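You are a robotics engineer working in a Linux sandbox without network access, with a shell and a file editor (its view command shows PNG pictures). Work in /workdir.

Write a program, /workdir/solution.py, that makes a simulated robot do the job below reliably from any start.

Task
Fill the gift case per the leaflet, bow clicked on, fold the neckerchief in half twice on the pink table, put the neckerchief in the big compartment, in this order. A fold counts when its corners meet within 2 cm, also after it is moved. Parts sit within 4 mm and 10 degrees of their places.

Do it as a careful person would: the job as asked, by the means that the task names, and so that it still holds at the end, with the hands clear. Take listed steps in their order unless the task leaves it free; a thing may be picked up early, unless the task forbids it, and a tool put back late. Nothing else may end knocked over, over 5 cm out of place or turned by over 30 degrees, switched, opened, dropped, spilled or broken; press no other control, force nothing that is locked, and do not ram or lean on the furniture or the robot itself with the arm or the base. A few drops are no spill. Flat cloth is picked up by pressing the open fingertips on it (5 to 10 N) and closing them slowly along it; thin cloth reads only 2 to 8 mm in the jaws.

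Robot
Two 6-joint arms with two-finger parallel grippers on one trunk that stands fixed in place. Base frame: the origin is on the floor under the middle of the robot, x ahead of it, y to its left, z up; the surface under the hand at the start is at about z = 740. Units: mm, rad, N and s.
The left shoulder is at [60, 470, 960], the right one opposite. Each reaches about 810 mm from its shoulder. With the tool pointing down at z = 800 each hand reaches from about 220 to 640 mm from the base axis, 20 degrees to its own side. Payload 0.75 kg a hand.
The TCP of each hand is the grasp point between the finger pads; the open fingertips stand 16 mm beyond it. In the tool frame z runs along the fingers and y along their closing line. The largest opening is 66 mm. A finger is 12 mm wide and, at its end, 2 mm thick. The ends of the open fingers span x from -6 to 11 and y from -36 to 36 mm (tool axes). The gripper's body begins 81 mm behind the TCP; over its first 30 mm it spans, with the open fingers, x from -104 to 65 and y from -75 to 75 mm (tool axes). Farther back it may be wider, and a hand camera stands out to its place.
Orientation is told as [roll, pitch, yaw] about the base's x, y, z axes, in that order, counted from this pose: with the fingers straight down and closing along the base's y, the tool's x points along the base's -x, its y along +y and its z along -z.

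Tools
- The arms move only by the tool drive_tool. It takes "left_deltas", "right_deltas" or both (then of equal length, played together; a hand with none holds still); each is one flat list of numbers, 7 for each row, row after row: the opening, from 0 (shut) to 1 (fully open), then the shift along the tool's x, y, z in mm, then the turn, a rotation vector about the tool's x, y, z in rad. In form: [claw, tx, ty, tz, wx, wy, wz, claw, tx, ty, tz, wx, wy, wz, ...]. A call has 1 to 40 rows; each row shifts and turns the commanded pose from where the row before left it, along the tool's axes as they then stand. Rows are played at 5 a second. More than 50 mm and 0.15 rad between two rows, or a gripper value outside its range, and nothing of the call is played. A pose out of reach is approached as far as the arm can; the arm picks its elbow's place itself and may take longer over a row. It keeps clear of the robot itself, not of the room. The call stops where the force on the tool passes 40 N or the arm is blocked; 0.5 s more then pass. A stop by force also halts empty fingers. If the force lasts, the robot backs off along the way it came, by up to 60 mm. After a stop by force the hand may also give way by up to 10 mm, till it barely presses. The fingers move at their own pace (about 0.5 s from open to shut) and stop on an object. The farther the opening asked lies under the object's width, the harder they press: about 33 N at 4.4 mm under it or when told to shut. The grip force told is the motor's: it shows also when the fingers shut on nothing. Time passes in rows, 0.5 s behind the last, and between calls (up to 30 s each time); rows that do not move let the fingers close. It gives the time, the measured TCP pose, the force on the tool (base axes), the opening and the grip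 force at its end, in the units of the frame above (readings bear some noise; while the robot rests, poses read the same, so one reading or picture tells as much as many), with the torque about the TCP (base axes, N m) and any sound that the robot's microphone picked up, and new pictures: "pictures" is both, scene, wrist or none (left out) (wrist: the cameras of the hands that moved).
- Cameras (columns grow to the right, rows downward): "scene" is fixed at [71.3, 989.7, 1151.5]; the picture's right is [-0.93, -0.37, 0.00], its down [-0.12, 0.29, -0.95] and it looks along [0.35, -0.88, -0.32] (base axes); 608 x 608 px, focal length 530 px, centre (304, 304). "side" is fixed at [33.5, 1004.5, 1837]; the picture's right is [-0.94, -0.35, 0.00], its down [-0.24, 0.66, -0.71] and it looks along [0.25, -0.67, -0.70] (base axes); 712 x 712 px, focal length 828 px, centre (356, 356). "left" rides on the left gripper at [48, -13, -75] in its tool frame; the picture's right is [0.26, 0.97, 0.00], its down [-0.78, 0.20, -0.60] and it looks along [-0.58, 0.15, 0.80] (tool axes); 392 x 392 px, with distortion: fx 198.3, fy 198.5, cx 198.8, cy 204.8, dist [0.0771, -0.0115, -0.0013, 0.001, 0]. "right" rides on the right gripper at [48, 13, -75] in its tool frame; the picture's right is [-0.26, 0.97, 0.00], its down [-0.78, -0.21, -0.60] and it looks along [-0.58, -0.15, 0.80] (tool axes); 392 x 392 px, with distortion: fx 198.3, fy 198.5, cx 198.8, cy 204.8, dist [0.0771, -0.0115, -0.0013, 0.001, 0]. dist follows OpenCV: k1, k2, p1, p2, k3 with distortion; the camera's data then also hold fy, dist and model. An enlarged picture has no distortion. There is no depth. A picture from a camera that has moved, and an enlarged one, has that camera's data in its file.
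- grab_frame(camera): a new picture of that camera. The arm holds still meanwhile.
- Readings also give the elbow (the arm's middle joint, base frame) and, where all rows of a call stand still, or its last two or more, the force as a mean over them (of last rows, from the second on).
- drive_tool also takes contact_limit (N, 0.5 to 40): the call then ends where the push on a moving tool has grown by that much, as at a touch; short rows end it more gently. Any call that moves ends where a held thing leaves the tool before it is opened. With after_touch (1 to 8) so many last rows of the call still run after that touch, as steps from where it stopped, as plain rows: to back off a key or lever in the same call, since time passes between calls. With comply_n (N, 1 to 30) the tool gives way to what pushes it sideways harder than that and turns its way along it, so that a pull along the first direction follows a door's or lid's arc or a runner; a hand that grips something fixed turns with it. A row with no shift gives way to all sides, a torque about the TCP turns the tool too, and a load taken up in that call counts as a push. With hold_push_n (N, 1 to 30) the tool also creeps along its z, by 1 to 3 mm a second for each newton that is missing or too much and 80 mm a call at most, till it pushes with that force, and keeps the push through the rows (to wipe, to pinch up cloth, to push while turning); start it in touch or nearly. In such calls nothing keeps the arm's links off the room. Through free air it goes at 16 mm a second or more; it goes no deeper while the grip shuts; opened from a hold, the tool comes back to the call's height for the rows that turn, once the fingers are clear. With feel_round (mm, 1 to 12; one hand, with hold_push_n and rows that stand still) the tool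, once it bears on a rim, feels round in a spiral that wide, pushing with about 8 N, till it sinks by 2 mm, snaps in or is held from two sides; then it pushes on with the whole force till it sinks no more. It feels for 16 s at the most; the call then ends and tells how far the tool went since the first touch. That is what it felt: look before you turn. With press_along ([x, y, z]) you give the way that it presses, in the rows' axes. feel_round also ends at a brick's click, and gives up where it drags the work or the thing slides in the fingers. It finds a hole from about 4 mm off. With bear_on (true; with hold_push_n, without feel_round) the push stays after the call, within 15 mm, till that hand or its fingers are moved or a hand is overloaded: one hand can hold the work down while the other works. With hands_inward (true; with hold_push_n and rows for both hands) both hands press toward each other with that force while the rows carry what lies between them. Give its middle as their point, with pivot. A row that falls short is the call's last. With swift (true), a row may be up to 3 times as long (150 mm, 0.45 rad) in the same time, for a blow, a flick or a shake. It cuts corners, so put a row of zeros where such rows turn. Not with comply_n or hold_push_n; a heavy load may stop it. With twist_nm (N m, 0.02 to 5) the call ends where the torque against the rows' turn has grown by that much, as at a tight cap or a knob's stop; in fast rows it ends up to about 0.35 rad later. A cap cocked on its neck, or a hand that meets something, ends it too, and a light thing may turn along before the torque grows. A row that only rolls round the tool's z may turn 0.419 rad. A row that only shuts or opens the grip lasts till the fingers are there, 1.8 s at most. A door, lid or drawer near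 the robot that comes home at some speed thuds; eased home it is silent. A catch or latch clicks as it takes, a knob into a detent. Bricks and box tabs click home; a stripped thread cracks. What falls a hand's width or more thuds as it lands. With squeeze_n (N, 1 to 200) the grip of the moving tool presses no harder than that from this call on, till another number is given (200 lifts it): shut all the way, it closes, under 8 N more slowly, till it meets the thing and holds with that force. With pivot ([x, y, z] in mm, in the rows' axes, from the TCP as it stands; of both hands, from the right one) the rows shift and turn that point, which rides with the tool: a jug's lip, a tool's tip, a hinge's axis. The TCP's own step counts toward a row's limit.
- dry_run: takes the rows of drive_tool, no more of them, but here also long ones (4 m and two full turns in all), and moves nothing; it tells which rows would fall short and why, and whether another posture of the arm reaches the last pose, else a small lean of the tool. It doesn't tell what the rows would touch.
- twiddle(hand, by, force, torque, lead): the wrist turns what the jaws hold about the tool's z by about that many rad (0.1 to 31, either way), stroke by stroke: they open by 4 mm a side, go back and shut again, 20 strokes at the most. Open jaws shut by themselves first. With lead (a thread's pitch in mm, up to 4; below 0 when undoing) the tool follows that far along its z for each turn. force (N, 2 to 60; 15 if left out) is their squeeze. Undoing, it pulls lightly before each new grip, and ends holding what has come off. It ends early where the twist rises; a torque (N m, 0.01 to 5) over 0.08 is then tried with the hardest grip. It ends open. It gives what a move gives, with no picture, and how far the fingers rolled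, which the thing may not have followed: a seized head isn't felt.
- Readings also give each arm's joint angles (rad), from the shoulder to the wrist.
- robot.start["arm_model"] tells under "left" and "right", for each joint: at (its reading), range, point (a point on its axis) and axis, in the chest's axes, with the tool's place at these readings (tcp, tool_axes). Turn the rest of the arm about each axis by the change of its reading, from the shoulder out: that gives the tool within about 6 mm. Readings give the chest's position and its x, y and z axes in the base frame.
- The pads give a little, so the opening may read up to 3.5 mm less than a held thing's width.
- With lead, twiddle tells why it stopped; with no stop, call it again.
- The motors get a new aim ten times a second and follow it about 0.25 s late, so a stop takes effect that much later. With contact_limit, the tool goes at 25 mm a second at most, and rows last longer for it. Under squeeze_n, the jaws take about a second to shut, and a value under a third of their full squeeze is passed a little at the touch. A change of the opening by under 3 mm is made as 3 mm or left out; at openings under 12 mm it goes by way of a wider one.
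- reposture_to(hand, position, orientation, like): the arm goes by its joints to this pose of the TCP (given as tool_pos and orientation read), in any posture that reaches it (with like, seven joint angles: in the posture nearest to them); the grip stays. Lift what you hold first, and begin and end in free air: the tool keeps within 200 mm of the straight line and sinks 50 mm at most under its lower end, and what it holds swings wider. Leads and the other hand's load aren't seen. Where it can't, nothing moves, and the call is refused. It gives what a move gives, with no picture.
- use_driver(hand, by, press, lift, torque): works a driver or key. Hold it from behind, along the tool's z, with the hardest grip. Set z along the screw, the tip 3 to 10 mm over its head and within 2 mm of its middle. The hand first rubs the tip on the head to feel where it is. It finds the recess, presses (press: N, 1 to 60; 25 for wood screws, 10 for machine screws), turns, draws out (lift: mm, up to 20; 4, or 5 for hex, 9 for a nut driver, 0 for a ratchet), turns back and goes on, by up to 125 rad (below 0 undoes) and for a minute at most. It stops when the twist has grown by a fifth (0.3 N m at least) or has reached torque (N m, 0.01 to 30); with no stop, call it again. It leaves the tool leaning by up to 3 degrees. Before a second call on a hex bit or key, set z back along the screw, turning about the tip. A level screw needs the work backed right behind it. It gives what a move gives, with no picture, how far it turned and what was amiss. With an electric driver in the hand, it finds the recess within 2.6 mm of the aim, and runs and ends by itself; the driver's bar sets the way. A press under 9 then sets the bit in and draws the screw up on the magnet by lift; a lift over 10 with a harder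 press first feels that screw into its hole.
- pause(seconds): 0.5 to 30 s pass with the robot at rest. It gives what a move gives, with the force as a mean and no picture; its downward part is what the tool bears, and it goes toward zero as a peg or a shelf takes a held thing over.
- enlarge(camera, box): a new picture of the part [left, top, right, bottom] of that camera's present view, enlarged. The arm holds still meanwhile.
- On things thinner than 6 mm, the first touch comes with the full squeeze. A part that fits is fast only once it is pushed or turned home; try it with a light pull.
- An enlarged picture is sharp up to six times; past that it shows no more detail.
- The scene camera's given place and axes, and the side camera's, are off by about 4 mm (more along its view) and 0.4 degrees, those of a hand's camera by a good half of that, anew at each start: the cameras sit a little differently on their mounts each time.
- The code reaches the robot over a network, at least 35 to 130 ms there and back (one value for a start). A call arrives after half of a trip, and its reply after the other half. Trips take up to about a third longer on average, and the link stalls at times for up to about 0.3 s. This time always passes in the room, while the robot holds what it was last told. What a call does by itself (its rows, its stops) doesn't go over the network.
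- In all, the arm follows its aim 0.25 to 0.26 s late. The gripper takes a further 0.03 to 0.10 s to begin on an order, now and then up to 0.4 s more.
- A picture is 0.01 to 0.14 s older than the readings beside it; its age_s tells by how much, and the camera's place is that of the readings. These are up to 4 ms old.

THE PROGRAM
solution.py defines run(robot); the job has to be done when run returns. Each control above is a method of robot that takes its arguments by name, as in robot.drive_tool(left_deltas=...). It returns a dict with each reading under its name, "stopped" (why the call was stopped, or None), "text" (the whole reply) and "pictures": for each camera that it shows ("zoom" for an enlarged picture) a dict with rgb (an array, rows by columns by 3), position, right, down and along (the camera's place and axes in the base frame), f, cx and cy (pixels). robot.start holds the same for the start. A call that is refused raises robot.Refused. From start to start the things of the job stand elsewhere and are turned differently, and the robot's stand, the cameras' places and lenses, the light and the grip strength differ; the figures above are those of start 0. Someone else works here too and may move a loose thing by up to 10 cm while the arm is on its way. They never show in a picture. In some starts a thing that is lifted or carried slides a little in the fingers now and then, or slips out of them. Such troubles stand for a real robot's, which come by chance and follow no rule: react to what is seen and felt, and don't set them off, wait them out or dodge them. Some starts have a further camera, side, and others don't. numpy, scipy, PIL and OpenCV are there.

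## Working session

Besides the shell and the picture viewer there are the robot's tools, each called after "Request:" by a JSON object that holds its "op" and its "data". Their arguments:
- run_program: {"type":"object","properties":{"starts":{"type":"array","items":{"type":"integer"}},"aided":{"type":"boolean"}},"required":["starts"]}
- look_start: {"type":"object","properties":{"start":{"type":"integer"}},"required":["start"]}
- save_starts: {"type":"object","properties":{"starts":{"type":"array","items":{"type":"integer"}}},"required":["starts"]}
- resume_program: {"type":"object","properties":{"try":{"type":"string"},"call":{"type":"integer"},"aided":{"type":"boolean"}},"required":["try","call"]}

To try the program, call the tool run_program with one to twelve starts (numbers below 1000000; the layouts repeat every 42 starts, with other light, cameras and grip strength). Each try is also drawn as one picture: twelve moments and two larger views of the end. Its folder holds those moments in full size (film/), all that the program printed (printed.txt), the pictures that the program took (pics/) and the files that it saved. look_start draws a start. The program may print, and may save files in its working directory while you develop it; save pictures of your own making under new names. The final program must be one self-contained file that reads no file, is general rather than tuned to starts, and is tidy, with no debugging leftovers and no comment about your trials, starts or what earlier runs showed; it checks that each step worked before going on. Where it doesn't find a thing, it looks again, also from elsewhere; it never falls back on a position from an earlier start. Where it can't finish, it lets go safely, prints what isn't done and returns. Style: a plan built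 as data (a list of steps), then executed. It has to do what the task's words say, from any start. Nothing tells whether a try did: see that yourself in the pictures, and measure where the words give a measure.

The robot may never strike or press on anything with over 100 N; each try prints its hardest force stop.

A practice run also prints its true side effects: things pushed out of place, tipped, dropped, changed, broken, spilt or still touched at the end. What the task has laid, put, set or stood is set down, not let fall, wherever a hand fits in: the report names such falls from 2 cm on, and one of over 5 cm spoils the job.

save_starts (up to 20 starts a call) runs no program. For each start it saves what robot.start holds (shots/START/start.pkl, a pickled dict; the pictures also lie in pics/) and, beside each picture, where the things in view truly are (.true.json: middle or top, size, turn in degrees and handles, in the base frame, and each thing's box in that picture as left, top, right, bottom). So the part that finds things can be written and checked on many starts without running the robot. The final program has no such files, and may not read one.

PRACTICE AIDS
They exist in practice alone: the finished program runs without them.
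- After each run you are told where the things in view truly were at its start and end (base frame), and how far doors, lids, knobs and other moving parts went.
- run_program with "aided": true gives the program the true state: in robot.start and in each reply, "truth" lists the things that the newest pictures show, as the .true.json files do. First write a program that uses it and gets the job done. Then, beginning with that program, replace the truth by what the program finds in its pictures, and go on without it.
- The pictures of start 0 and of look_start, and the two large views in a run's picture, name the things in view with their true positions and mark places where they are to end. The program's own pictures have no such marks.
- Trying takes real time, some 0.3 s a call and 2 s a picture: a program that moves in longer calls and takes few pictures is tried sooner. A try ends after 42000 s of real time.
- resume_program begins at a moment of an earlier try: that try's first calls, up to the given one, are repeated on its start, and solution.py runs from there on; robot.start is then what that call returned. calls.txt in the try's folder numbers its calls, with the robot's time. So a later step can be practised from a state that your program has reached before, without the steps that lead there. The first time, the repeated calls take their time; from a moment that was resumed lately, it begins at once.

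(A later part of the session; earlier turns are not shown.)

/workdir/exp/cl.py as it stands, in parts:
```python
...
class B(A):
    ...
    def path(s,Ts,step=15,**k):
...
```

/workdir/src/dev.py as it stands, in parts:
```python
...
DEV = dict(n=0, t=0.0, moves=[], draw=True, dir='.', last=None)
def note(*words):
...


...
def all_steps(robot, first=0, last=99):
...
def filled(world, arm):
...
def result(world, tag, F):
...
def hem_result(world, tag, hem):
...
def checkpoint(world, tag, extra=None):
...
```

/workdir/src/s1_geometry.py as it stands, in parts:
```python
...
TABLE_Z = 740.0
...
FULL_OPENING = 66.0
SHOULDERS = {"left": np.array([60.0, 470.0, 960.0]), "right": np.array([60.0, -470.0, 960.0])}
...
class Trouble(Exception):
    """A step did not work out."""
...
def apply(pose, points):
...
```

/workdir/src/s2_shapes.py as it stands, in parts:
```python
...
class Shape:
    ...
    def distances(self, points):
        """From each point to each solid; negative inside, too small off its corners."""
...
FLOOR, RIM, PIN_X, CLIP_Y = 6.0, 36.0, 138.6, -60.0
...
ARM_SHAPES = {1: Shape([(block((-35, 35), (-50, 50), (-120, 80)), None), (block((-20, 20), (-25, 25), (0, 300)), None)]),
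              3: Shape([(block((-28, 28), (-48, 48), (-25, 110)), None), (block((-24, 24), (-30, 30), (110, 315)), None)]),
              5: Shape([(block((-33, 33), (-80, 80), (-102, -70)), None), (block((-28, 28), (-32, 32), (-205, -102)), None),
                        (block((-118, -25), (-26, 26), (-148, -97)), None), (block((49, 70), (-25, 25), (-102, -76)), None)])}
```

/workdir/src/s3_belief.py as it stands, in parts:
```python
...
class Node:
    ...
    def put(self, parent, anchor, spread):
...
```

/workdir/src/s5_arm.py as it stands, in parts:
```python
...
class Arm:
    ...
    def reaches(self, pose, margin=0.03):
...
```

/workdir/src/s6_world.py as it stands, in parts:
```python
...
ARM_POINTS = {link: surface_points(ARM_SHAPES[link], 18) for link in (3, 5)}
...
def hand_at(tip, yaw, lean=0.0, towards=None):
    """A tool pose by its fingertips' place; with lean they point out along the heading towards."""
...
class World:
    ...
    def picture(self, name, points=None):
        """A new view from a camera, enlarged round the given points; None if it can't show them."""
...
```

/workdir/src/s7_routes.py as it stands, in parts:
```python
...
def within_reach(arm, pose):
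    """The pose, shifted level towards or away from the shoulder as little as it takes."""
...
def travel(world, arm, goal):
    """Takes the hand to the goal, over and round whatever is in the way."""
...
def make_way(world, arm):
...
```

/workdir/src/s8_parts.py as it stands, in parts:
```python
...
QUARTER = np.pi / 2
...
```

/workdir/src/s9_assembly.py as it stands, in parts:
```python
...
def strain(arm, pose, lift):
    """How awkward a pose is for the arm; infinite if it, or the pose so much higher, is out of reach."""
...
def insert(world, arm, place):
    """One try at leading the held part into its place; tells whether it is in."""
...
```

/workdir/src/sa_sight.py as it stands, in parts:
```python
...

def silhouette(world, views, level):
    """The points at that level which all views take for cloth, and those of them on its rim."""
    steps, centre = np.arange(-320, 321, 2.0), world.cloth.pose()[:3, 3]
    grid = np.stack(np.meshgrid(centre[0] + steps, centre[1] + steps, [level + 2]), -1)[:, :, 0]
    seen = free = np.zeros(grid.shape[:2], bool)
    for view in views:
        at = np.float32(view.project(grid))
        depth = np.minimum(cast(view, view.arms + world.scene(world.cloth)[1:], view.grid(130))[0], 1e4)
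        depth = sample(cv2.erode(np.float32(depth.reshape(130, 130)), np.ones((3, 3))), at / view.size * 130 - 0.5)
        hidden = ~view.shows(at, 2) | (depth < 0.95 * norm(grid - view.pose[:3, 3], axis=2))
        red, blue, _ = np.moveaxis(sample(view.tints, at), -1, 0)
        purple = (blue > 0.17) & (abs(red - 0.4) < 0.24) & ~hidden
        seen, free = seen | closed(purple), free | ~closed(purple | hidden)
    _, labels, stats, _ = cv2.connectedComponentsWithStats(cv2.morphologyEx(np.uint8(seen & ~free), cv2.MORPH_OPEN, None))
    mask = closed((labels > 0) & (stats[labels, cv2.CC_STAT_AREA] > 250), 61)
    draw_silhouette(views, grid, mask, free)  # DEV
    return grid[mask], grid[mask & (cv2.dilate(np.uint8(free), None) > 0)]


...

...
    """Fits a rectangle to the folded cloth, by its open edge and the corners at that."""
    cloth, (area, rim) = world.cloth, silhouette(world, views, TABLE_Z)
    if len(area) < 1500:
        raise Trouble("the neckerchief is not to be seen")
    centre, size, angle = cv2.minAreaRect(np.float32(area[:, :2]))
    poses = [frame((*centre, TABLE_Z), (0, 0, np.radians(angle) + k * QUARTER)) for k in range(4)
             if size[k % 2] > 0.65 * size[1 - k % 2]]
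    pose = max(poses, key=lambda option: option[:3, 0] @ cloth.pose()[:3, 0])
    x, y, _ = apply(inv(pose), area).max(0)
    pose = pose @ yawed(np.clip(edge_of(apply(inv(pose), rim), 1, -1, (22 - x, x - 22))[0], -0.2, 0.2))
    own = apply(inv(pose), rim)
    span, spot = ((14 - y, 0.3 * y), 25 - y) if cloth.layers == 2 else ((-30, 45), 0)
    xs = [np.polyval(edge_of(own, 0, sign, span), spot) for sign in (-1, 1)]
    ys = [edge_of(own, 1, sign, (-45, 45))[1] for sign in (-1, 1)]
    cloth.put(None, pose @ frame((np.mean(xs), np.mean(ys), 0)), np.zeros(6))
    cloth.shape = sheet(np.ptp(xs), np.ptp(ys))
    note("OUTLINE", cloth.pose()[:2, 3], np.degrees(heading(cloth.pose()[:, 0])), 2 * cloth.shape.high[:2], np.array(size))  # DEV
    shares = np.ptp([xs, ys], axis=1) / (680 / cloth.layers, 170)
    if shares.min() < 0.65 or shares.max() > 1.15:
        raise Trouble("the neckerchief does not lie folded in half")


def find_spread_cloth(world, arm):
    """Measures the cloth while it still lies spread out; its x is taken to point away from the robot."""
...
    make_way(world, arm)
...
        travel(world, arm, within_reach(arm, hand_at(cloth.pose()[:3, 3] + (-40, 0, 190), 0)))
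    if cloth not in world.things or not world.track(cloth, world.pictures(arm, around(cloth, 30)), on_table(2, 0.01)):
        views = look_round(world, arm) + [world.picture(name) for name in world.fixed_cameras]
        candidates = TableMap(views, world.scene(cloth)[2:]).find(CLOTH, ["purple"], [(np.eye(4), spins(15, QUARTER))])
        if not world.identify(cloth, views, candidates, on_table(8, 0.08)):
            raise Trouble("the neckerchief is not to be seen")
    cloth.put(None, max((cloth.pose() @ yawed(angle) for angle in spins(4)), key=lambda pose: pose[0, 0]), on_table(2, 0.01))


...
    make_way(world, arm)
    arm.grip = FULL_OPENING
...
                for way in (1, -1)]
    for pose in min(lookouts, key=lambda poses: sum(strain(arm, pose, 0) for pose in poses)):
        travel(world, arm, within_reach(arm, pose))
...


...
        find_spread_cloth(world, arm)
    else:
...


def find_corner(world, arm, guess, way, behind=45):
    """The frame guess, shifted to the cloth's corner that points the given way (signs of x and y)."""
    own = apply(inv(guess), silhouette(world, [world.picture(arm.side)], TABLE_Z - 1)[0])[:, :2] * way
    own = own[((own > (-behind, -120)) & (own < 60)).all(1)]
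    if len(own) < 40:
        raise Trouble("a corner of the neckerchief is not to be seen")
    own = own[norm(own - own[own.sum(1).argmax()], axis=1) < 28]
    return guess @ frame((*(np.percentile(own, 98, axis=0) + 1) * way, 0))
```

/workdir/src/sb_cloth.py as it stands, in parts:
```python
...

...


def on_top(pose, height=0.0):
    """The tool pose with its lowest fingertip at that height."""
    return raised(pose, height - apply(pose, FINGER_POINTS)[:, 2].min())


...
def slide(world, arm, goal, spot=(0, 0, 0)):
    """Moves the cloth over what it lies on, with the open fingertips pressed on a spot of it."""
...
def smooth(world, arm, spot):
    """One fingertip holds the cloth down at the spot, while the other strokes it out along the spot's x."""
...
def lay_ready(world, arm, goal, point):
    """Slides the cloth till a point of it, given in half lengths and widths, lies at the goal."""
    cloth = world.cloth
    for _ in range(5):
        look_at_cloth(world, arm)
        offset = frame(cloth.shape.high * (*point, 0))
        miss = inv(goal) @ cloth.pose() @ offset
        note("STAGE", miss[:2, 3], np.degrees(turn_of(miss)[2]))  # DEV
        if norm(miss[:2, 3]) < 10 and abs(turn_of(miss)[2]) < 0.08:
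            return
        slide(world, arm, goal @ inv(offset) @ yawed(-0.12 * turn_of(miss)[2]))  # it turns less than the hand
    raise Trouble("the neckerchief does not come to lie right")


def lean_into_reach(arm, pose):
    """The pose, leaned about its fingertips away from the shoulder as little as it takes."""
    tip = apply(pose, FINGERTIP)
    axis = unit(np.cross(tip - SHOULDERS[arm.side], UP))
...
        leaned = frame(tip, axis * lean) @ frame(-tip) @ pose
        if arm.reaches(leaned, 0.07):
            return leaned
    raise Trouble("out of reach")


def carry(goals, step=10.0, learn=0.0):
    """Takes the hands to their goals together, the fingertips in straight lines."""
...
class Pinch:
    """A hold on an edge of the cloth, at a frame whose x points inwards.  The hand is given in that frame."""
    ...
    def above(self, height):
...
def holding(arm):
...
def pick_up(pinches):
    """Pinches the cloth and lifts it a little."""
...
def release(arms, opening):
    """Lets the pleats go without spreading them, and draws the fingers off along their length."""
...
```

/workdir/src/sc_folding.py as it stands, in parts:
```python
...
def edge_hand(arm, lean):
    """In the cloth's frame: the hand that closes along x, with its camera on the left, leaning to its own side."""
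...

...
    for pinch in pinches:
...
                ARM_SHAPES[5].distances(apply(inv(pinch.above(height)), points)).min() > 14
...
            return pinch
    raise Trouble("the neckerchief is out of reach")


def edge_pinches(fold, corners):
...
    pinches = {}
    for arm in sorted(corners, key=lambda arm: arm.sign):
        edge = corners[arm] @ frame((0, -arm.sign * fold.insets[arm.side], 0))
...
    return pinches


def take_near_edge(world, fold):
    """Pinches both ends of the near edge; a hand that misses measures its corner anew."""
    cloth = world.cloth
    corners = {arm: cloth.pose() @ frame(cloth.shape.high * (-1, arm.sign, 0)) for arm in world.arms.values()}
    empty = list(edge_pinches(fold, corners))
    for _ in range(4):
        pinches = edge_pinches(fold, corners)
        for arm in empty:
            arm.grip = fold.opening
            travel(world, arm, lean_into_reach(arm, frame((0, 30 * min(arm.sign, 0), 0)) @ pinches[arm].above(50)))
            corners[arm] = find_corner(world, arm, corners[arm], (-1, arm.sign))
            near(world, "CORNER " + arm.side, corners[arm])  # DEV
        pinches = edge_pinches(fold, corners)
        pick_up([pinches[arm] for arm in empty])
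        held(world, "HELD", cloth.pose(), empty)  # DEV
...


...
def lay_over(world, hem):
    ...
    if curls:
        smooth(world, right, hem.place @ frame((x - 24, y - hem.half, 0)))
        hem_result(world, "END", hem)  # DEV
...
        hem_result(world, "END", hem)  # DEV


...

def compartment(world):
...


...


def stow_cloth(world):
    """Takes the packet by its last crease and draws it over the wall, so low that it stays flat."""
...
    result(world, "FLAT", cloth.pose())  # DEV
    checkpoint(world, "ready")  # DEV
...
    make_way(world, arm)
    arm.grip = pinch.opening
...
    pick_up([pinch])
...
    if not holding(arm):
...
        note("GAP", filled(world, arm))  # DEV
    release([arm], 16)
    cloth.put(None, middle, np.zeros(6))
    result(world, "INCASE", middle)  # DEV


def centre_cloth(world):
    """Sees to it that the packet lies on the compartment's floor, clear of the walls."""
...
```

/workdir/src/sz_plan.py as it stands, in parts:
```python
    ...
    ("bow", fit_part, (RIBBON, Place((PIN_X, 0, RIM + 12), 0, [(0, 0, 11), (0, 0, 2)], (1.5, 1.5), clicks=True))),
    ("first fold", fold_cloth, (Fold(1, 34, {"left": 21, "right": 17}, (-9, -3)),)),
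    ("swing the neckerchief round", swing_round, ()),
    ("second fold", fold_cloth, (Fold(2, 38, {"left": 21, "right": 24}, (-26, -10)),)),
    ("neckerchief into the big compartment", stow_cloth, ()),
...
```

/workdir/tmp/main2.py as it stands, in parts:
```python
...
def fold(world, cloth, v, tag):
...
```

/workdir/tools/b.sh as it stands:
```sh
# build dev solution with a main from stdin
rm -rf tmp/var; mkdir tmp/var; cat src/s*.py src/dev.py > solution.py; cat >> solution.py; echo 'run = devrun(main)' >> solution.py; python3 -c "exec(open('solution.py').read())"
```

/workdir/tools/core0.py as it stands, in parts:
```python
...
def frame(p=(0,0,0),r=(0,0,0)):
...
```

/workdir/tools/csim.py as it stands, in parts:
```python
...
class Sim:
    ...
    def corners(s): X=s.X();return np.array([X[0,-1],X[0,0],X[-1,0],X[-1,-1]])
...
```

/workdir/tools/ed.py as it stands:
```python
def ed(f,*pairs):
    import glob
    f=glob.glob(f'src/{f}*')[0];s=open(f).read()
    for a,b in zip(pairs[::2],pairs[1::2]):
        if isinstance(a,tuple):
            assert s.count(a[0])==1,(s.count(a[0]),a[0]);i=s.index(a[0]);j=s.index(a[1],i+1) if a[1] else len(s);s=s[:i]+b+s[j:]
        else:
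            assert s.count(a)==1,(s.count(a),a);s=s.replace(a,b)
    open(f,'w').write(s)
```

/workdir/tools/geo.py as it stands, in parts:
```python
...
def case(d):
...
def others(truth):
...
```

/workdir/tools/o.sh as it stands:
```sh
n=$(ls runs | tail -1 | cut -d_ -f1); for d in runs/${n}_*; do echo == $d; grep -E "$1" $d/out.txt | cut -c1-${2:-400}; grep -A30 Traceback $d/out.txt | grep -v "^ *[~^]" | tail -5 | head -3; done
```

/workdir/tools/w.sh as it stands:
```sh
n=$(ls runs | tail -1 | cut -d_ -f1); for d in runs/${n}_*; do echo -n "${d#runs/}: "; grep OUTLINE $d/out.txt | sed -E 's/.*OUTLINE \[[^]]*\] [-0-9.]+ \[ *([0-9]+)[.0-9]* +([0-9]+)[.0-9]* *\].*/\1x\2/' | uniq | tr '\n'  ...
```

```bash
cd /workdir && cat > tmp/e.py <<'EOF'
import sys; sys.path.insert(0,'tools')
from ed import ed
ed('sa', ('def look_at_cloth(', 'def find_corner'), '''def views_of_cloth(world, arm):
    """Pictures of the folded cloth from above both of its sides."""
    make_way(world, arm)
    arm.grip = FULL_OPENING
    lookouts = [[world.cloth.pose() @ hand_at((0, way * y, 200), way * QUARTER, -0.25) for y in (-40, 80)]
                for way in (1, -1)]
    for pose in min(lookouts, key=lambda poses: sum(strain(arm, pose, 0) for pose in poses)):
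        travel(world, arm, within_reach(arm, pose))
        yield world.picture(arm.side)


def look_at_cloth(world, arm):
    if world.cloth.layers == 1:
        find_spread_cloth(world, arm)
    else:
        outline_cloth(world, list(views_of_cloth(world, arm)))


''',
'''    cloth = world.cloth
    if cloth not in world.things or''', '''    cloth, arm.grip = world.cloth, FULL_OPENING
    make_way(world, arm)
    if cloth in world.things:
        travel(world, arm, within_reach(arm, hand_at(cloth.pose()[:3, 3] + (-40, 0, 190), 0)))
    if cloth not in world.things or''',
'def outline_cloth(world, views, level=TABLE_Z):', 'def outline_cloth(world, views):', 'silhouette(world, views, level)\n    if len', 'silhouette(world, views, TABLE_Z)\n    if len',
'frame((*centre, level)', 'frame((*centre, TABLE_Z)')
ed('sc', ('def compartment(', ''), '''def compartment(world):
    """The frame at the middle of the big compartment's floor whose x points to the folding place."""
    return world.case.pose() @ frame((28, 0, FLOOR), (0, 0, -QUARTER))


def distance(arm, pose):
    return norm((pose[:3, 3] - SHOULDERS[arm.side])[:2])


def stow_cloth(world):
    """Takes the packet by its last crease and draws it over the wall, so low that it stays flat."""
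    cloth, middle, right = world.cloth, compartment(world), world.arms["right"]
    arm = right if distance(right, middle) < 692 else world.arms["left"]
    lay_ready(world, right, middle @ frame((157, 0, -FLOOR)), (-1, 0))
    result(world, "FLAT", cloth.pose())  # DEV
    checkpoint(world, "ready")  # DEV
    crease = cloth.pose() @ frame((-cloth.shape.high[0], 0, 0))
    pinch = first_in_reach(Pinch(arm, crease, on_top(hand_at((0, 0, 0), QUARTER, lean)), 38, 3, 0.7) for lean in LEANS)
    make_way(world, arm)
    arm.grip = pinch.opening
    travel(world, arm, lean_into_reach(arm, pinch.above(60)))
    pick_up([pinch])
    carry({arm: middle @ frame((135, 0, 56)) @ pinch.hand}, 8)
    if not holding(arm):
        raise Trouble("the fingers get no hold of it")
    for x, z in ((75, 52), (20, 39), (max(-58, distance(arm, middle) - 716), 10)):
        carry({arm: middle @ on_top(hand_at((x, 0, 0), QUARTER), z)}, 8)
        note("GAP", filled(world, arm))  # DEV
    release([arm], 16)
    cloth.put(None, middle, np.zeros(6))
    result(world, "INCASE", middle)  # DEV


def centre_cloth(world):
    """Sees to it that the packet lies on the compartment's floor, clear of the walls."""
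    middle = compartment(world)
    arm = min(world.arms.values(), key=lambda arm: distance(arm, middle))
    points = apply(inv(middle), silhouette(world, list(views_of_cloth(world, arm)), middle[2, 3])[0]) * (1, 1, 0)
    inside = points[abs(points).max(1) < 90]
    if len(inside) < 1500:
        raise Trouble("it does not lie in the compartment")
    miss = (points.min(0) + points.max(0)) / 2
    note("INSIDE", points.min(0), points.max(0), len(inside))  # DEV
    if norm(miss) > 24 or len(inside) < 3200:
        world.cloth.put(None, middle @ frame(miss), np.zeros(6))
        slide(world, arm, middle, inside.mean(0) - miss)
        result(world, "SLID", middle)  # DEV
        raise Trouble("it lay against a wall")
''',
 ('def edge_pinches', 'def take_near_edge'), '''def first_in_reach(pinches, others=()):
    """The first of the pinches that is in reach and keeps clear of the hands at the others."""
    hands = [apply(other.above(0), ARM_POINTS[5]) for other in others]
    for pinch in pinches:
        if pinch.arm.reaches(pinch.above(30), 0.1) and all(
                ARM_SHAPES[5].distances(apply(inv(pinch.above(height)), points)).min() > 14
                for points in hands for height in (0, 25)):
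            return pinch
    raise Trouble("the neckerchief is out of reach")


def edge_pinches(fold, corners):
    """The least leaning pinches at the two corners, the right one first."""
    pinches = {}
    for arm in sorted(corners, key=lambda arm: arm.sign):
        edge = corners[arm] @ frame((0, -arm.sign * fold.insets[arm.side], 0))
        options = (Pinch(arm, edge, edge_hand(arm, lean), fold.opening, fold.layers) for lean in LEANS)
        pinches[arm] = first_in_reach(options, pinches.values())
    return pinches


''',
'''        hem_result(world, "END", hem)  # DEV
''', '''        hem_result(world, "END", hem)  # DEV
    elif DEV.get("left"):
        smooth(world, right, hem.place @ frame((x - 3, y + hem.half - 32, 0), (0, 0, QUARTER)))
        hem_result(world, "END", hem)  # DEV
''')
ed('sb', 'def on_top(', 'LEANS = np.arange(0, 0.9, 0.01)\n\n\ndef on_top(', 'for lean in np.arange(0, 0.9, 0.01):\n        leaned', 'for lean in LEANS:\n        leaned')
ed('sz', '(-30, -11)', '(-26, -10)', '(-9, -4)', '(-9, -3)')
EOF
python3 tmp/e.py
cat > tmp/cloth.py <<'EOF'
def main(robot):
    DEV.update(draw=False, checkpoints=True, left=True)
    all_steps(robot)
EOF
cat tmp/cloth.py | sh tools/b.sh
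```

```text
(no output)
```

Request:
{"op": "run_program", "data": {"starts": [13,21,53,49,0,5], "aided": true}}

```text
start 13: the program ran to its end; ended at 791 s after 578 calls; force stops 0; side effects: none; picture: runs/064_start13/film.png
truly, at the start (base frame, mm): long divider middle [415.0, 402.0, 765.0], turned 0.0 degrees; short divider middle [285.0, 533.0, 765.0], turned -90.0 degrees; short divider middle [285.0, 497.0, 765.0], turned -90.0 degrees; short divider middle [285.0, 461.0, 765.0], turned -90.0 degrees; greeting card middle [285.0, 569.0, 767.0], turned 0.0 degrees; soap box middle [598.0, 546.0, 779.0], turned -62.0 degrees; rose water bottle middle [697.0, 503.0, 785.0], turned 34.0 degrees; amber oil bottle middle [260.0, 632.0, 785.0], turned 33.0 degrees; incense box middle [504.0, 476.0, 779.0], turned -95.0 degrees; red bow middle [374.0, 537.0, 752.0], turned -26.0 degrees; neckerchief middle [421.0, -114.0, 740.0], its own corners [[224.0, 24.0, 740.0], [283.0, -311.0, 740.0], [618.0, -252.0, 740.0], [559.0, 83.0, 740.0]], 100% lying open; pink table top [580.0, 130.0, 740.0], turned -90.0 degrees; big compartment top [447.0, 245.0, 746.0], turned -90.0 degrees; gift case middle [415.0, 245.0, 765.0], turned -90.0 degrees
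truly, at the end (base frame, mm): long divider middle [337.0, 245.0, 765.0], turned -90.0 degrees; short divider middle [308.0, 295.0, 765.0], turned -90.0 degrees; short divider middle [307.0, 245.0, 765.0], turned -90.0 degrees; short divider middle [307.0, 195.0, 765.0], turned -90.0 degrees; greeting card middle [553.0, 185.0, 799.0], turned -90.0 degrees; soap box middle [307.0, 322.0, 785.0], turned -91.0 degrees; rose water bottle middle [307.0, 271.0, 791.0], turned -56.0 degrees; amber oil bottle middle [308.0, 219.0, 791.0], turned -87.0 degrees; incense box middle [306.0, 170.0, 785.0], turned 180.0 degrees; red bow middle [554.0, 245.0, 788.0], turned -135.0 degrees; neckerchief middle [436.0, 257.0, 750.0], its own corners [[367.0, 196.0, 746.0], [373.0, 190.0, 748.0], [377.0, 184.0, 747.0], [377.0, 187.0, 746.0]], 21% lying open; big compartment top [447.0, 245.0, 746.0], turned -90.0 degrees; gift case middle [415.0, 245.0, 765.0], turned -90.0 degrees; gift case leaflet middle [780.0, 177.0, 873.0], turned -103.0 degrees; card clip middle [370.0, -910.0, 765.0], turned -90.0 degrees; price card middle [275.0, -950.0, 778.0], turned -90.0 degrees

start 21: the program ran to its end; ended at 826 s after 608 calls; force stops 0; side effects: none; picture: runs/064_start21/film.png
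truly, at the start (base frame, mm): long divider middle [330.0, 277.0, 759.0], turned 5.0 degrees; short divider middle [285.0, 383.0, 765.0], turned -90.0 degrees; short divider middle [285.0, 347.0, 765.0], turned -90.0 degrees; short divider middle [285.0, 311.0, 765.0], turned -90.0 degrees; greeting card middle [285.0, 419.0, 767.0], turned 0.0 degrees; soap box middle [527.0, 305.0, 779.0], turned -95.0 degrees; rose water bottle middle [595.0, 329.0, 785.0], turned 92.0 degrees; amber oil bottle middle [574.0, 458.0, 785.0], turned -176.0 degrees; incense box middle [556.0, 392.0, 779.0], turned 60.0 degrees; red bow middle [470.0, 395.0, 752.0], turned -157.0 degrees; neckerchief middle [376.0, -246.0, 740.0], its own corners [[205.0, -77.0, 740.0], [207.0, -417.0, 740.0], [547.0, -415.0, 740.0], [545.0, -75.0, 740.0]], 100% lying open; pink table top [580.0, -20.0, 740.0], turned -90.0 degrees; big compartment top [447.0, 95.0, 746.0], turned -90.0 degrees; gift case middle [415.0, 95.0, 765.0], turned -90.0 degrees
truly, at the end (base frame, mm): long divider middle [336.0, 97.0, 765.0], turned -90.0 degrees; short divider middle [306.0, 147.0, 765.0], turned -90.0 degrees; short divider middle [307.0, 97.0, 765.0], turned -90.0 degrees; short divider middle [306.0, 47.0, 765.0], turned -90.0 degrees; greeting card middle [553.0, 35.0, 799.0], turned 90.0 degrees; soap box middle [307.0, 172.0, 785.0], turned 179.0 degrees; rose water bottle middle [307.0, 121.0, 791.0], turned 45.0 degrees; amber oil bottle middle [306.0, 71.0, 791.0], turned 128.0 degrees; incense box middle [305.0, 21.0, 785.0], turned 0.0 degrees; red bow middle [553.0, 95.0, 788.0], turned -90.0 degrees; neckerchief middle [435.0, 77.0, 750.0], its own corners [[376.0, 9.0, 749.0], [384.0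, -2.0, 758.0], [377.0, 7.0, 752.0], [384.0, 7.0, 746.0]], 20% lying open; pink table top [580.0, -20.0, 740.0], turned -90.0 degrees; big compartment top [446.0, 96.0, 746.0], turned -90.0 degrees; gift case middle [414.0, 96.0, 765.0], turned -90.0 degrees

start 53: the program ran to its end; ended at 976 s after 735 calls; force stops 1, the hardest at 55 N; side effects: none; picture: runs/064_start53/film.png
truly, at the start (base frame, mm): long divider middle [415.0, 202.0, 765.0], turned 0.0 degrees; short divider middle [285.0, 333.0, 765.0], turned -90.0 degrees; short divider middle [285.0, 297.0, 765.0], turned -90.0 degrees; short divider middle [285.0, 261.0, 765.0], turned -90.0 degrees; greeting card middle [285.0, 369.0, 767.0], turned 0.0 degrees; soap box middle [551.0, 257.0, 779.0], turned 176.0 degrees; rose water bottle middle [300.0, 423.0, 785.0], turned -16.0 degrees; amber oil bottle middle [443.0, 290.0, 785.0], turned -166.0 degrees; incense box middle [514.0, 453.0, 779.0], turned 153.0 degrees; red bow middle [519.0, 362.0, 752.0], turned -11.0 degrees; neckerchief middle [414.0, -343.0, 740.0], its own corners [[303.0, -130.0, 740.0], [201.0, -454.0, 740.0], [525.0, -556.0, 740.0], [627.0, -232.0, 740.0]], 100% lying open; pink table top [580.0, -70.0, 740.0], turned -90.0 degrees; big compartment top [447.0, 45.0, 746.0], turned -90.0 degrees; gift case middle [415.0, 45.0, 765.0], turned -90.0 degrees
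truly, at the end (base frame, mm): long divider middle [316.0, 66.0, 765.0], turned -90.0 degrees; short divider middle [287.0, 116.0, 765.0], turned -90.0 degrees; short divider middle [287.0, 66.0, 765.0], turned -90.0 degrees; short divider middle [287.0, 16.0, 765.0], turned -90.0 degrees; greeting card middle [533.0, 6.0, 799.0], turned 90.0 degrees; soap box middle [285.0, 141.0, 785.0], turned 180.0 degrees; rose water bottle middle [287.0, 89.0, 791.0], turned -76.0 degrees; amber oil bottle middle [289.0, 41.0, 791.0], turned 147.0 degrees; incense box middle [286.0, -11.0, 785.0], turned 90.0 degrees; red bow middle [534.0, 66.0, 788.0], turned -45.0 degrees; neckerchief middle [423.0, 60.0, 749.0], its own corners [[354.0, 6.0, 747.0], [362.0, -4.0, 748.0], [368.0, -10.0, 747.0], [365.0, 2.0, 746.0]], 19% lying open; pink table top [580.0, -70.0, 740.0], turned -90.0 degrees; big compartment top [427.0, 66.0, 746.0], turned -90.0 degrees; gift case middle [395.0, 66.0, 765.0], turned -90.0 degrees; gift case leaflet middle [750.0, 93.0, 873.0], turned -73.0 degrees

start 49: the program ran to its end; ended at 797 s after 572 calls; force stops 0; side effects: none; picture: runs/064_start49/film.png
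truly, at the start (base frame, mm): long divider middle [415.0, 202.0, 765.0], turned 0.0 degrees; short divider middle [285.0, 333.0, 765.0], turned -90.0 degrees; short divider middle [285.0, 297.0, 765.0], turned -90.0 degrees; short divider middle [285.0, 261.0, 765.0], turned -90.0 degrees; greeting card middle [285.0, 369.0, 767.0], turned 0.0 degrees; soap box middle [471.0, 279.0, 779.0], turned 174.0 degrees; rose water bottle middle [379.0, 380.0, 785.0], turned -135.0 degrees; amber oil bottle middle [669.0, 220.0, 785.0], turned -114.0 degrees; incense box middle [470.0, 474.0, 779.0], turned -65.0 degrees; red bow middle [510.0, 358.0, 752.0], turned -21.0 degrees; neckerchief middle [431.0, -298.0, 740.0], its own corners [[276.0, -114.0, 740.0], [247.0, -453.0, 740.0], [586.0, -482.0, 740.0], [615.0, -143.0, 740.0]], 100% lying open; pink table top [580.0, -70.0, 740.0], turned -90.0 degrees; big compartment top [447.0, 45.0, 746.0], turned -90.0 degrees; gift case middle [415.0, 45.0, 765.0], turned -90.0 degrees; gift case leaflet middle [771.0, -46.0, 873.0], turned -81.0 degrees
truly, at the end (base frame, mm): long divider middle [317.0, 64.0, 765.0], turned -90.0 degrees; short divider middle [287.0, 113.0, 765.0], turned -90.0 degrees; short divider middle [287.0, 64.0, 765.0], turned -90.0 degrees; short divider middle [287.0, 14.0, 765.0], turned -90.0 degrees; greeting card middle [535.0, 4.0, 799.0], turned 90.0 degrees; soap box middle [287.0, 139.0, 785.0], turned 91.0 degrees; rose water bottle middle [287.0, 88.0, 791.0], turned 168.0 degrees; amber oil bottle middle [287.0, 38.0, 791.0], turned -144.0 degrees; incense box middle [287.0, -10.0, 785.0], turned -180.0 degrees; red bow middle [534.0, 65.0, 788.0], turned -45.0 degrees; neckerchief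 middle [419.0, 59.0, 749.0], its own corners [[362.0, -15.0, 747.0], [362.0, -10.0, 748.0], [364.0, -17.0, 747.0], [364.0, -14.0, 746.0]], 19% lying open; pink table top [580.0, -70.0, 740.0], turned -90.0 degrees; big compartment top [427.0, 64.0, 746.0], turned -90.0 degrees; gift case middle [396.0, 64.0, 765.0], turned -90.0 degrees

start 0: the program ran to its end; ended at 894 s after 633 calls; force stops 0; side effects: none; picture: runs/064_start0/film.png
truly, at the start (base frame, mm): long divider middle [478.0, 289.0, 759.0], turned 167.0 degrees; short divider middle [285.0, 333.0, 765.0], turned -90.0 degrees; short divider middle [285.0, 297.0, 765.0], turned -90.0 degrees; short divider middle [285.0, 261.0, 765.0], turned -90.0 degrees; greeting card middle [285.0, 369.0, 767.0], turned 0.0 degrees; soap box middle [436.0, 408.0, 779.0], turned 125.0 degrees; rose water bottle middle [622.0, 142.0, 785.0], turned 11.0 degrees; amber oil bottle middle [340.0, 460.0, 785.0], turned 117.0 degrees; incense box middle [641.0, 432.0, 779.0], turned -112.0 degrees; red bow middle [688.0, 268.0, 752.0], turned 171.0 degrees; neckerchief middle [443.0, -317.0, 740.0], its own corners [[266.0, -155.0, 740.0], [281.0, -494.0, 740.0], [620.0, -479.0, 740.0], [605.0, -140.0, 740.0]], 100% lying open; pink table top [580.0, -70.0, 740.0], turned -90.0 degrees; big compartment top [447.0, 45.0, 746.0], turned -90.0 degrees; gift case middle [415.0, 45.0, 765.0], turned -90.0 degrees
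truly, at the end (base frame, mm): long divider middle [317.0, 63.0, 765.0], turned 91.0 degrees; short divider middle [287.0, 113.0, 765.0], turned -89.0 degrees; short divider middle [287.0, 63.0, 765.0], turned -89.0 degrees; short divider middle [289.0, 13.0, 765.0], turned -89.0 degrees; greeting card middle [535.0, 7.0, 799.0], turned 91.0 degrees; soap box middle [287.0, 137.0, 785.0], turned 91.0 degrees; rose water bottle middle [286.0, 89.0, 791.0], turned -49.0 degrees; amber oil bottle middle [288.0, 36.0, 791.0], turned 47.0 degrees; incense box middle [286.0, -12.0, 785.0], turned -180.0 degrees; red bow middle [534.0, 66.0, 788.0], turned 136.0 degrees; neckerchief middle [423.0, 65.0, 750.0], its own corners [[367.0, -8.0, 748.0], [379.0, -8.0, 755.0], [372.0, -14.0, 755.0], [369.0, -6.0, 746.0]], 19% lying open; big compartment top [427.0, 65.0, 746.0], turned -89.0 degrees; gift case middle [396.0, 64.0, 765.0], turned -89.0 degrees

start 5: the program ran to its end; ended at 610 s after 498 calls; force stops 0; side effects: none; picture: runs/064_start5/film.png
truly, at the start (base frame, mm): long divider middle [415.0, 202.0, 765.0], turned 0.0 degrees; short divider middle [285.0, 333.0, 765.0], turned -90.0 degrees; short divider middle [285.0, 297.0, 765.0], turned -90.0 degrees; short divider middle [285.0, 261.0, 765.0], turned -90.0 degrees; greeting card middle [285.0, 369.0, 767.0], turned 0.0 degrees; soap box middle [672.0, 214.0, 779.0], turned 159.0 degrees; rose water bottle middle [521.0, 252.0, 785.0], turned 88.0 degrees; amber oil bottle middle [565.0, 422.0, 785.0], turned -13.0 degrees; incense box middle [579.0, 353.0, 779.0], turned 22.0 degrees; red bow middle [337.0, 464.0, 752.0], turned 40.0 degrees; neckerchief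 middle [432.0, -327.0, 740.0], its own corners [[268.0, -151.0, 740.0], [256.0, -491.0, 740.0], [596.0, -503.0, 740.0], [608.0, -163.0, 740.0]], 100% lying open; pink table top [580.0, -70.0, 740.0], turned -90.0 degrees; big compartment top [447.0, 45.0, 746.0], turned -90.0 degrees; gift case middle [415.0, 45.0, 765.0], turned -90.0 degrees
truly, at the end (base frame, mm): long divider middle [315.0, 67.0, 765.0], turned -90.0 degrees; short divider middle [287.0, 117.0, 765.0], turned -90.0 degrees; short divider middle [285.0, 67.0, 765.0], turned -90.0 degrees; short divider middle [286.0, 17.0, 765.0], turned -91.0 degrees; greeting card middle [532.0, 6.0, 799.0], turned 89.0 degrees; soap box middle [288.0, 141.0, 785.0], turned 180.0 degrees; rose water bottle middle [287.0, 92.0, 791.0], turned 39.0 degrees; amber oil bottle middle [286.0, 43.0, 791.0], turned -87.0 degrees; incense box middle [285.0, -6.0, 785.0], turned -91.0 degrees; red bow middle [532.0, 66.0, 788.0], turned -1.0 degrees; neckerchief middle [392.0, -223.0, 742.0], its own corners [[399.0, -46.0, 751.0], [471.0, -368.0, 744.0], [494.0, -371.0, 740.0], [410.0, -68.0, 740.0]], 41% lying open; pink table top [580.0, -70.0, 740.0], turned -90.0 degrees; big compartment top [425.0, 67.0, 746.0], turned -90.0 degrees; gift case leaflet middle [714.0, -75.0, 873.0], turned -93.0 degrees; gift case middle [394.0, 67.0, 765.0], turned -90.0 degrees
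```

```bash
cd /workdir && sh tools/o.sh '(REL1|END|INCASE|SLID).* gap|TROUBLE|INSIDE|RETRY|STOP.*force' 200; sh tools/w.sh; grep -h GAP runs/064*/out.txt | cut -d' ' -f3 | tr '\n' ' '
```

```text
== runs/064_start0
182 RETRY short divider
421 RETRY greeting card
436 RETRY greeting card
575 REL1 gap 10 xy 9 [[-4,-3,7],[7,6,5]] [0,-3] 10 0.48
598 END1 gap 11 xy 9 [[1,-2,3],[7,7,5]] [6,9] 10 0.48
741 END2 gap 14 xy 12 [[2,-1,2],[1,11,8],[4,6,9]] [-2,-2] 30 0.22
848 INCASE4 gap 13 xy 12 [[2,-2,2],[2,10,8],[9,2,9]] [51,-52] 43 0.19
864 INSIDE [-99.4 -67.5   0. ] [53.6 91.7  0. ] 4717
883 SLID4 gap 14 xy 12 [[2,-2,2],[2,10,9],[8,3,9]] [71,-55] 39 0.19
883 TROUBLE it lay against a wall
893 INSIDE [-81.3 -71.8   0. ] [73.6 85.6  0. ] 4553
== runs/064_start13
373 RETRY greeting card
527 REL1 gap 18 xy 9 [[0,-9,16],[5,7,8]] [-7,-4] 16 0.48
551 END1 gap 18 xy 9 [[1,-9,15],[4,7,8]] [-8,-8] 15 0.48
690 END2 gap 14 xy 14 [[-10,-10,0],[-4,-1,2],[-2,-1,2]] [-1,4] 18 0.23
786 INCASE4 gap 16 xy 16 [[-9,-10,0],[-3,-4,2],[3,0,1]] [60,-66] 35 0.21
791 INSIDE [-100.3  -78.1    0. ] [56.2 82.1  0. ] 5321
== runs/064_start21
372 RETRY greeting card
398 TROUBLE it is not where it was
546 REL1 gap 9 xy 8 [[1,-4,8],[4,7,3]] [0,-6] 9 0.48
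567 END1 gap 11 xy 8 [[4,-6,8],[4,7,3]] [5,7] 9 0.48
707 END2 gap 15 xy 12 [[-1,-6,2],[2,-1,13],[-10,-6,4]] [-3,2] 18 0.24
809 INCASE4 gap 16 xy 14 [[-2,-8,3],[9,0,12],[0,-7,6]] [91,-58] 33 0.20
826 INSIDE [-66.3 -76.2   0. ] [98.4 84.4  0. ] 4789
== runs/064_start49
490 REL1 gap 12 xy 9 [[-1,-4,11],[3,8,6]] [-1,-6] 17 0.48
514 END1 gap 11 xy 10 [[0,-2,4],[4,9,5]] [1,4] 17 0.47
651 END2 gap 5 xy 4 [[1,0,2],[-3,2,2],[1,4,2]] [-2,-4] 32 0.21
753 INCASE4 gap 7 xy 7 [[1,-2,1],[-4,-2,2],[3,0,1]] [56,-57] 30 0.19
769 INSIDE [-100.  -68.    0.] [50. 86.  0.] 4710
787 SLID4 gap 7 xy 7 [[1,-2,1],[-4,-2,2],[3,0,1]] [79,-60] 27 0.19
787 TROUBLE it lay against a wall
797 INSIDE [-80. -72.   0.] [72. 84.  0.] 4678
== runs/064_start5
378 RETRY greeting card
406 TROUBLE it has been moved
559 REL1 gap 26 xy 24 [[-6,22,13],[-23,6,4]] [19,10] 17 0.41
581 END1 gap 27 xy 25 [[-8,23,11],[-22,6,4]] [32,60] 17 0.41
586 TROUBLE an edge of the neckerchief is hidden
591 TROUBLE an edge of the neckerchief is hidden
596 TROUBLE an edge of the neckerchief is hidden
600 TROUBLE an edge of the neckerchief is hidden
605 TROUBLE an edge of the neckerchief is hidden
610 TROUBLE an edge of the neckerchief is hidden
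== runs/064_start53
96 RETRY long divider
180 RETRY short divider
233 RETRY short divider
420 TROUBLE it does not sit right
448 RETRY greeting card
459 RETRY greeting card
470 RETRY greeting card
480 RETRY greeting card
627 REL1 gap 12 xy 12 [[0,-5,5],[8,9,1]] [-7,-4] 10 0.49
649 END1 gap 11 xy 11 [[1,-4,4],[7,9,1]] [-5,-3] 10 0.49
735 STOP ['stopped in row 12 (right hand): the force on the tool passed its limit at 55 N (the readings are from after the stop); the command']
735 TROUBLE the arm was stopped
834 END2 gap 17 xy 17 [[-5,-9,2],[7,-4,0],[9,0,0]] [-2,4] 24 0.21
933 INCASE4 gap 22 xy 22 [[-4,-12,1],[6,-4,2],[12,3,1]] [40,-54] 28 0.19
948 INSIDE [-96.2 -70.2   0. ] [46.1 86.1  0. ] 4706
966 SLID4 gap 21 xy 21 [[-4,-11,1],[6,-3,2],[12,3,1]] [63,-57] 28 0.19
966 TROUBLE it lay against a wall
976 INSIDE [-74.2 -74.2   0. ] [68.1 84.1  0. ] 4674
064_start0: 331x146 330x146 331x146 148x151 145x151 147x150 147x151 
064_start13: 333x151 331x152 333x152 149x153 149x155 
064_start21: 331x146 331x147 149x156 148x157 
064_start49: 331x145 330x147 331x146 149x146 150x146 149x144 147x144 
064_start5: 
064_start53: 331x149 331x153 305x151 134x154 134x155 135x155 136x155 
30 30 24 30 30 30 30 30 15 30 30 23 30 30 28 
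```

```bash
cd /workdir && awk '/STEP first fold/,/END1/' runs/064_start5/out.txt | grep -v -E "candidate|settle" | cut -c1-170; echo; awk '/STEP swing/,/HELD2/' runs/064_start53/out.txt | grep -v -E "candidate" | cut -c1-170; ls runs/064_start5/*.jpg | tr '\n' ' '; python3 tools/mont.py tmp/m.png 4 420 $(ls runs/064_start5/[cs]*.jpg | sort -k1.18 | head -11)
```

```text
447 STEP first fold
457 STAGE [-17.5  -3.7] -14.66
465 touch right [ 0.6 -0.5  1. ] [ 4.  -4.9 -3.6] [-0.7 -0.9  3.4]
473 STAGE [ 9.7 13. ] -4.19
482 touch right [ 1.7 -0.1  1.1] [ -0.4 -10.5   0.3] [ 1.8  1.1 10.4]
487 STAGE [7.  9.6] -2.88
496 touch right [1.2 0.1 1. ] [ 3.   0.1 -2.5] [-1.2 -1.3  6.6]
501 STAGE [2.6 8. ] -1.80
506 CORNER right [[18,2,0]]
513 CORNER left [[-5,0,0]]
520 touch right [-1.5 -0.7 -0.2] [-1.2 -1.  -0.3] [2.1 0.4 9.8]
527 touch left [-0.4 -0.9  0.4] [-1.3  1.5 -2.8] [ 1.5 -3.6 12.7]
532 TEST ['r', 'l'] [1.7, 1.7]
532 HELD1 [[17,-9,5]] [[-6,18,-1]] 30 14
539 SEEN left [[2,2,0]]
539 SEEN right [[17,10,0]]
547 SEEN left [[-4,8,0]]
547 SEEN right [[17,9,0]]
552 CHECKPOINT over1 457
559 REL1 gap 26 xy 24 [[-6,22,13],[-23,6,4]] [19,10] 17 0.41
575 touch right [1.8 1.4 1.8] [-3.4 -6.5  1.6] [-0.3 -0.6  4.6]
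581 END1 gap 27 xy 25 [[-8,23,11],[-22,6,4]] [32,60] 17 0.41

654 STEP swing the neckerchief round
662 settle 0 [ 0.1 -0.1  1.2] [ 1.3 -1.8  5.7]
665 touch right [0.1 0.1 1.7] [ 2.2 -6.3  2.9] [ 1.1  1.  11.3]
678 STEP second fold
687 OUTLINE [ 432.8 -292.4] 8.67 [331.  153.9] [346.8 159.3]
687 STAGE [-48.7 -87.7] -3.94
694 settle 0 [ 0.2 -0.2  2. ] [  3.8 -12.   -2.7]
697 touch right [-1.8 -1.   1.3] [-0.9 -2.1  1.4] [ 1.4  0.5 11.6]
710 OUTLINE [ 467.6 -186.2] 12.41 [331.2 153. ] [344.  159.4]
710 STAGE [ 2.9 -2.7] -0.20
712 CORNER right [[3,-2,1],[-4,4,0]]
719 CORNER left []
722 settle 0 [-0.3 -0.3  1. ] [-3.7 11.5 -2.6]
726 touch right [0.2 0.2 0.6] [-11.7  -1.5   4.1] [ 2.2  0.  18.1]
729 settle 1 [0.1 0.8 1.3] [ 6.3 -2.2 -2.4]
732 touch left [ 1.7 -1.4  0.5] [ -6.1  -3.8 -17.5] [-1.3  4.3 12.1]
735 STOP ['stopped in row 12 (right hand): the force on the tool passed its limit at 55 N (the readings are from after the stop); the command']
second fold: the arm was stopped
735 TROUBLE the arm was stopped
753 OUTLINE [ 447.8 -194.4] 11.31 [305.6 151.2] [319.3 160.5]
753 STAGE [-3.9 -4.5] -1.30
756 CORNER right [[-3,12,6],[6,10,4]]
763 CORNER left []
767 settle 2 [-0.7 -0.1 -0.8] [-1.   2.9  3.1]
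770 touch right [-0.4  0.1  0.4] [-3.   4.8 -3.2] [-1.5  0.6 14.6]
777 settle 3 [-1.6  0.2  0.5] [ 1.4  3.6 -1.8]
780 touch left [1.7 0.8 0.5] [ -2.2   1.9 -11.9] [-0.9  3.1 11.6]
785 TEST ['r', 'l'] [1.9, 2.1]
785 HELD2 [[-3,-12,11],[-3,-13,4]] [] 27 15
runs/064_start5/c05_up1.jpg runs/064_start5/c08_REL1.jpg runs/064_start5/c09_END1.jpg runs/064_start5/s01.jpg runs/064_start5/s02.jpg runs/064_start5/s03.jpg runs/064_start5/s04.jpg runs/064_start5/s06.jpg runs/064_start5/s07.jpg runs/064_start5/s10.jpg runs/064_start5/s11.jpg runs/064_start5/s12.jpg runs/064_start5/s13.jpg runs/064_start5/s14.jpg runs/064_start5/s15.jpg 
```

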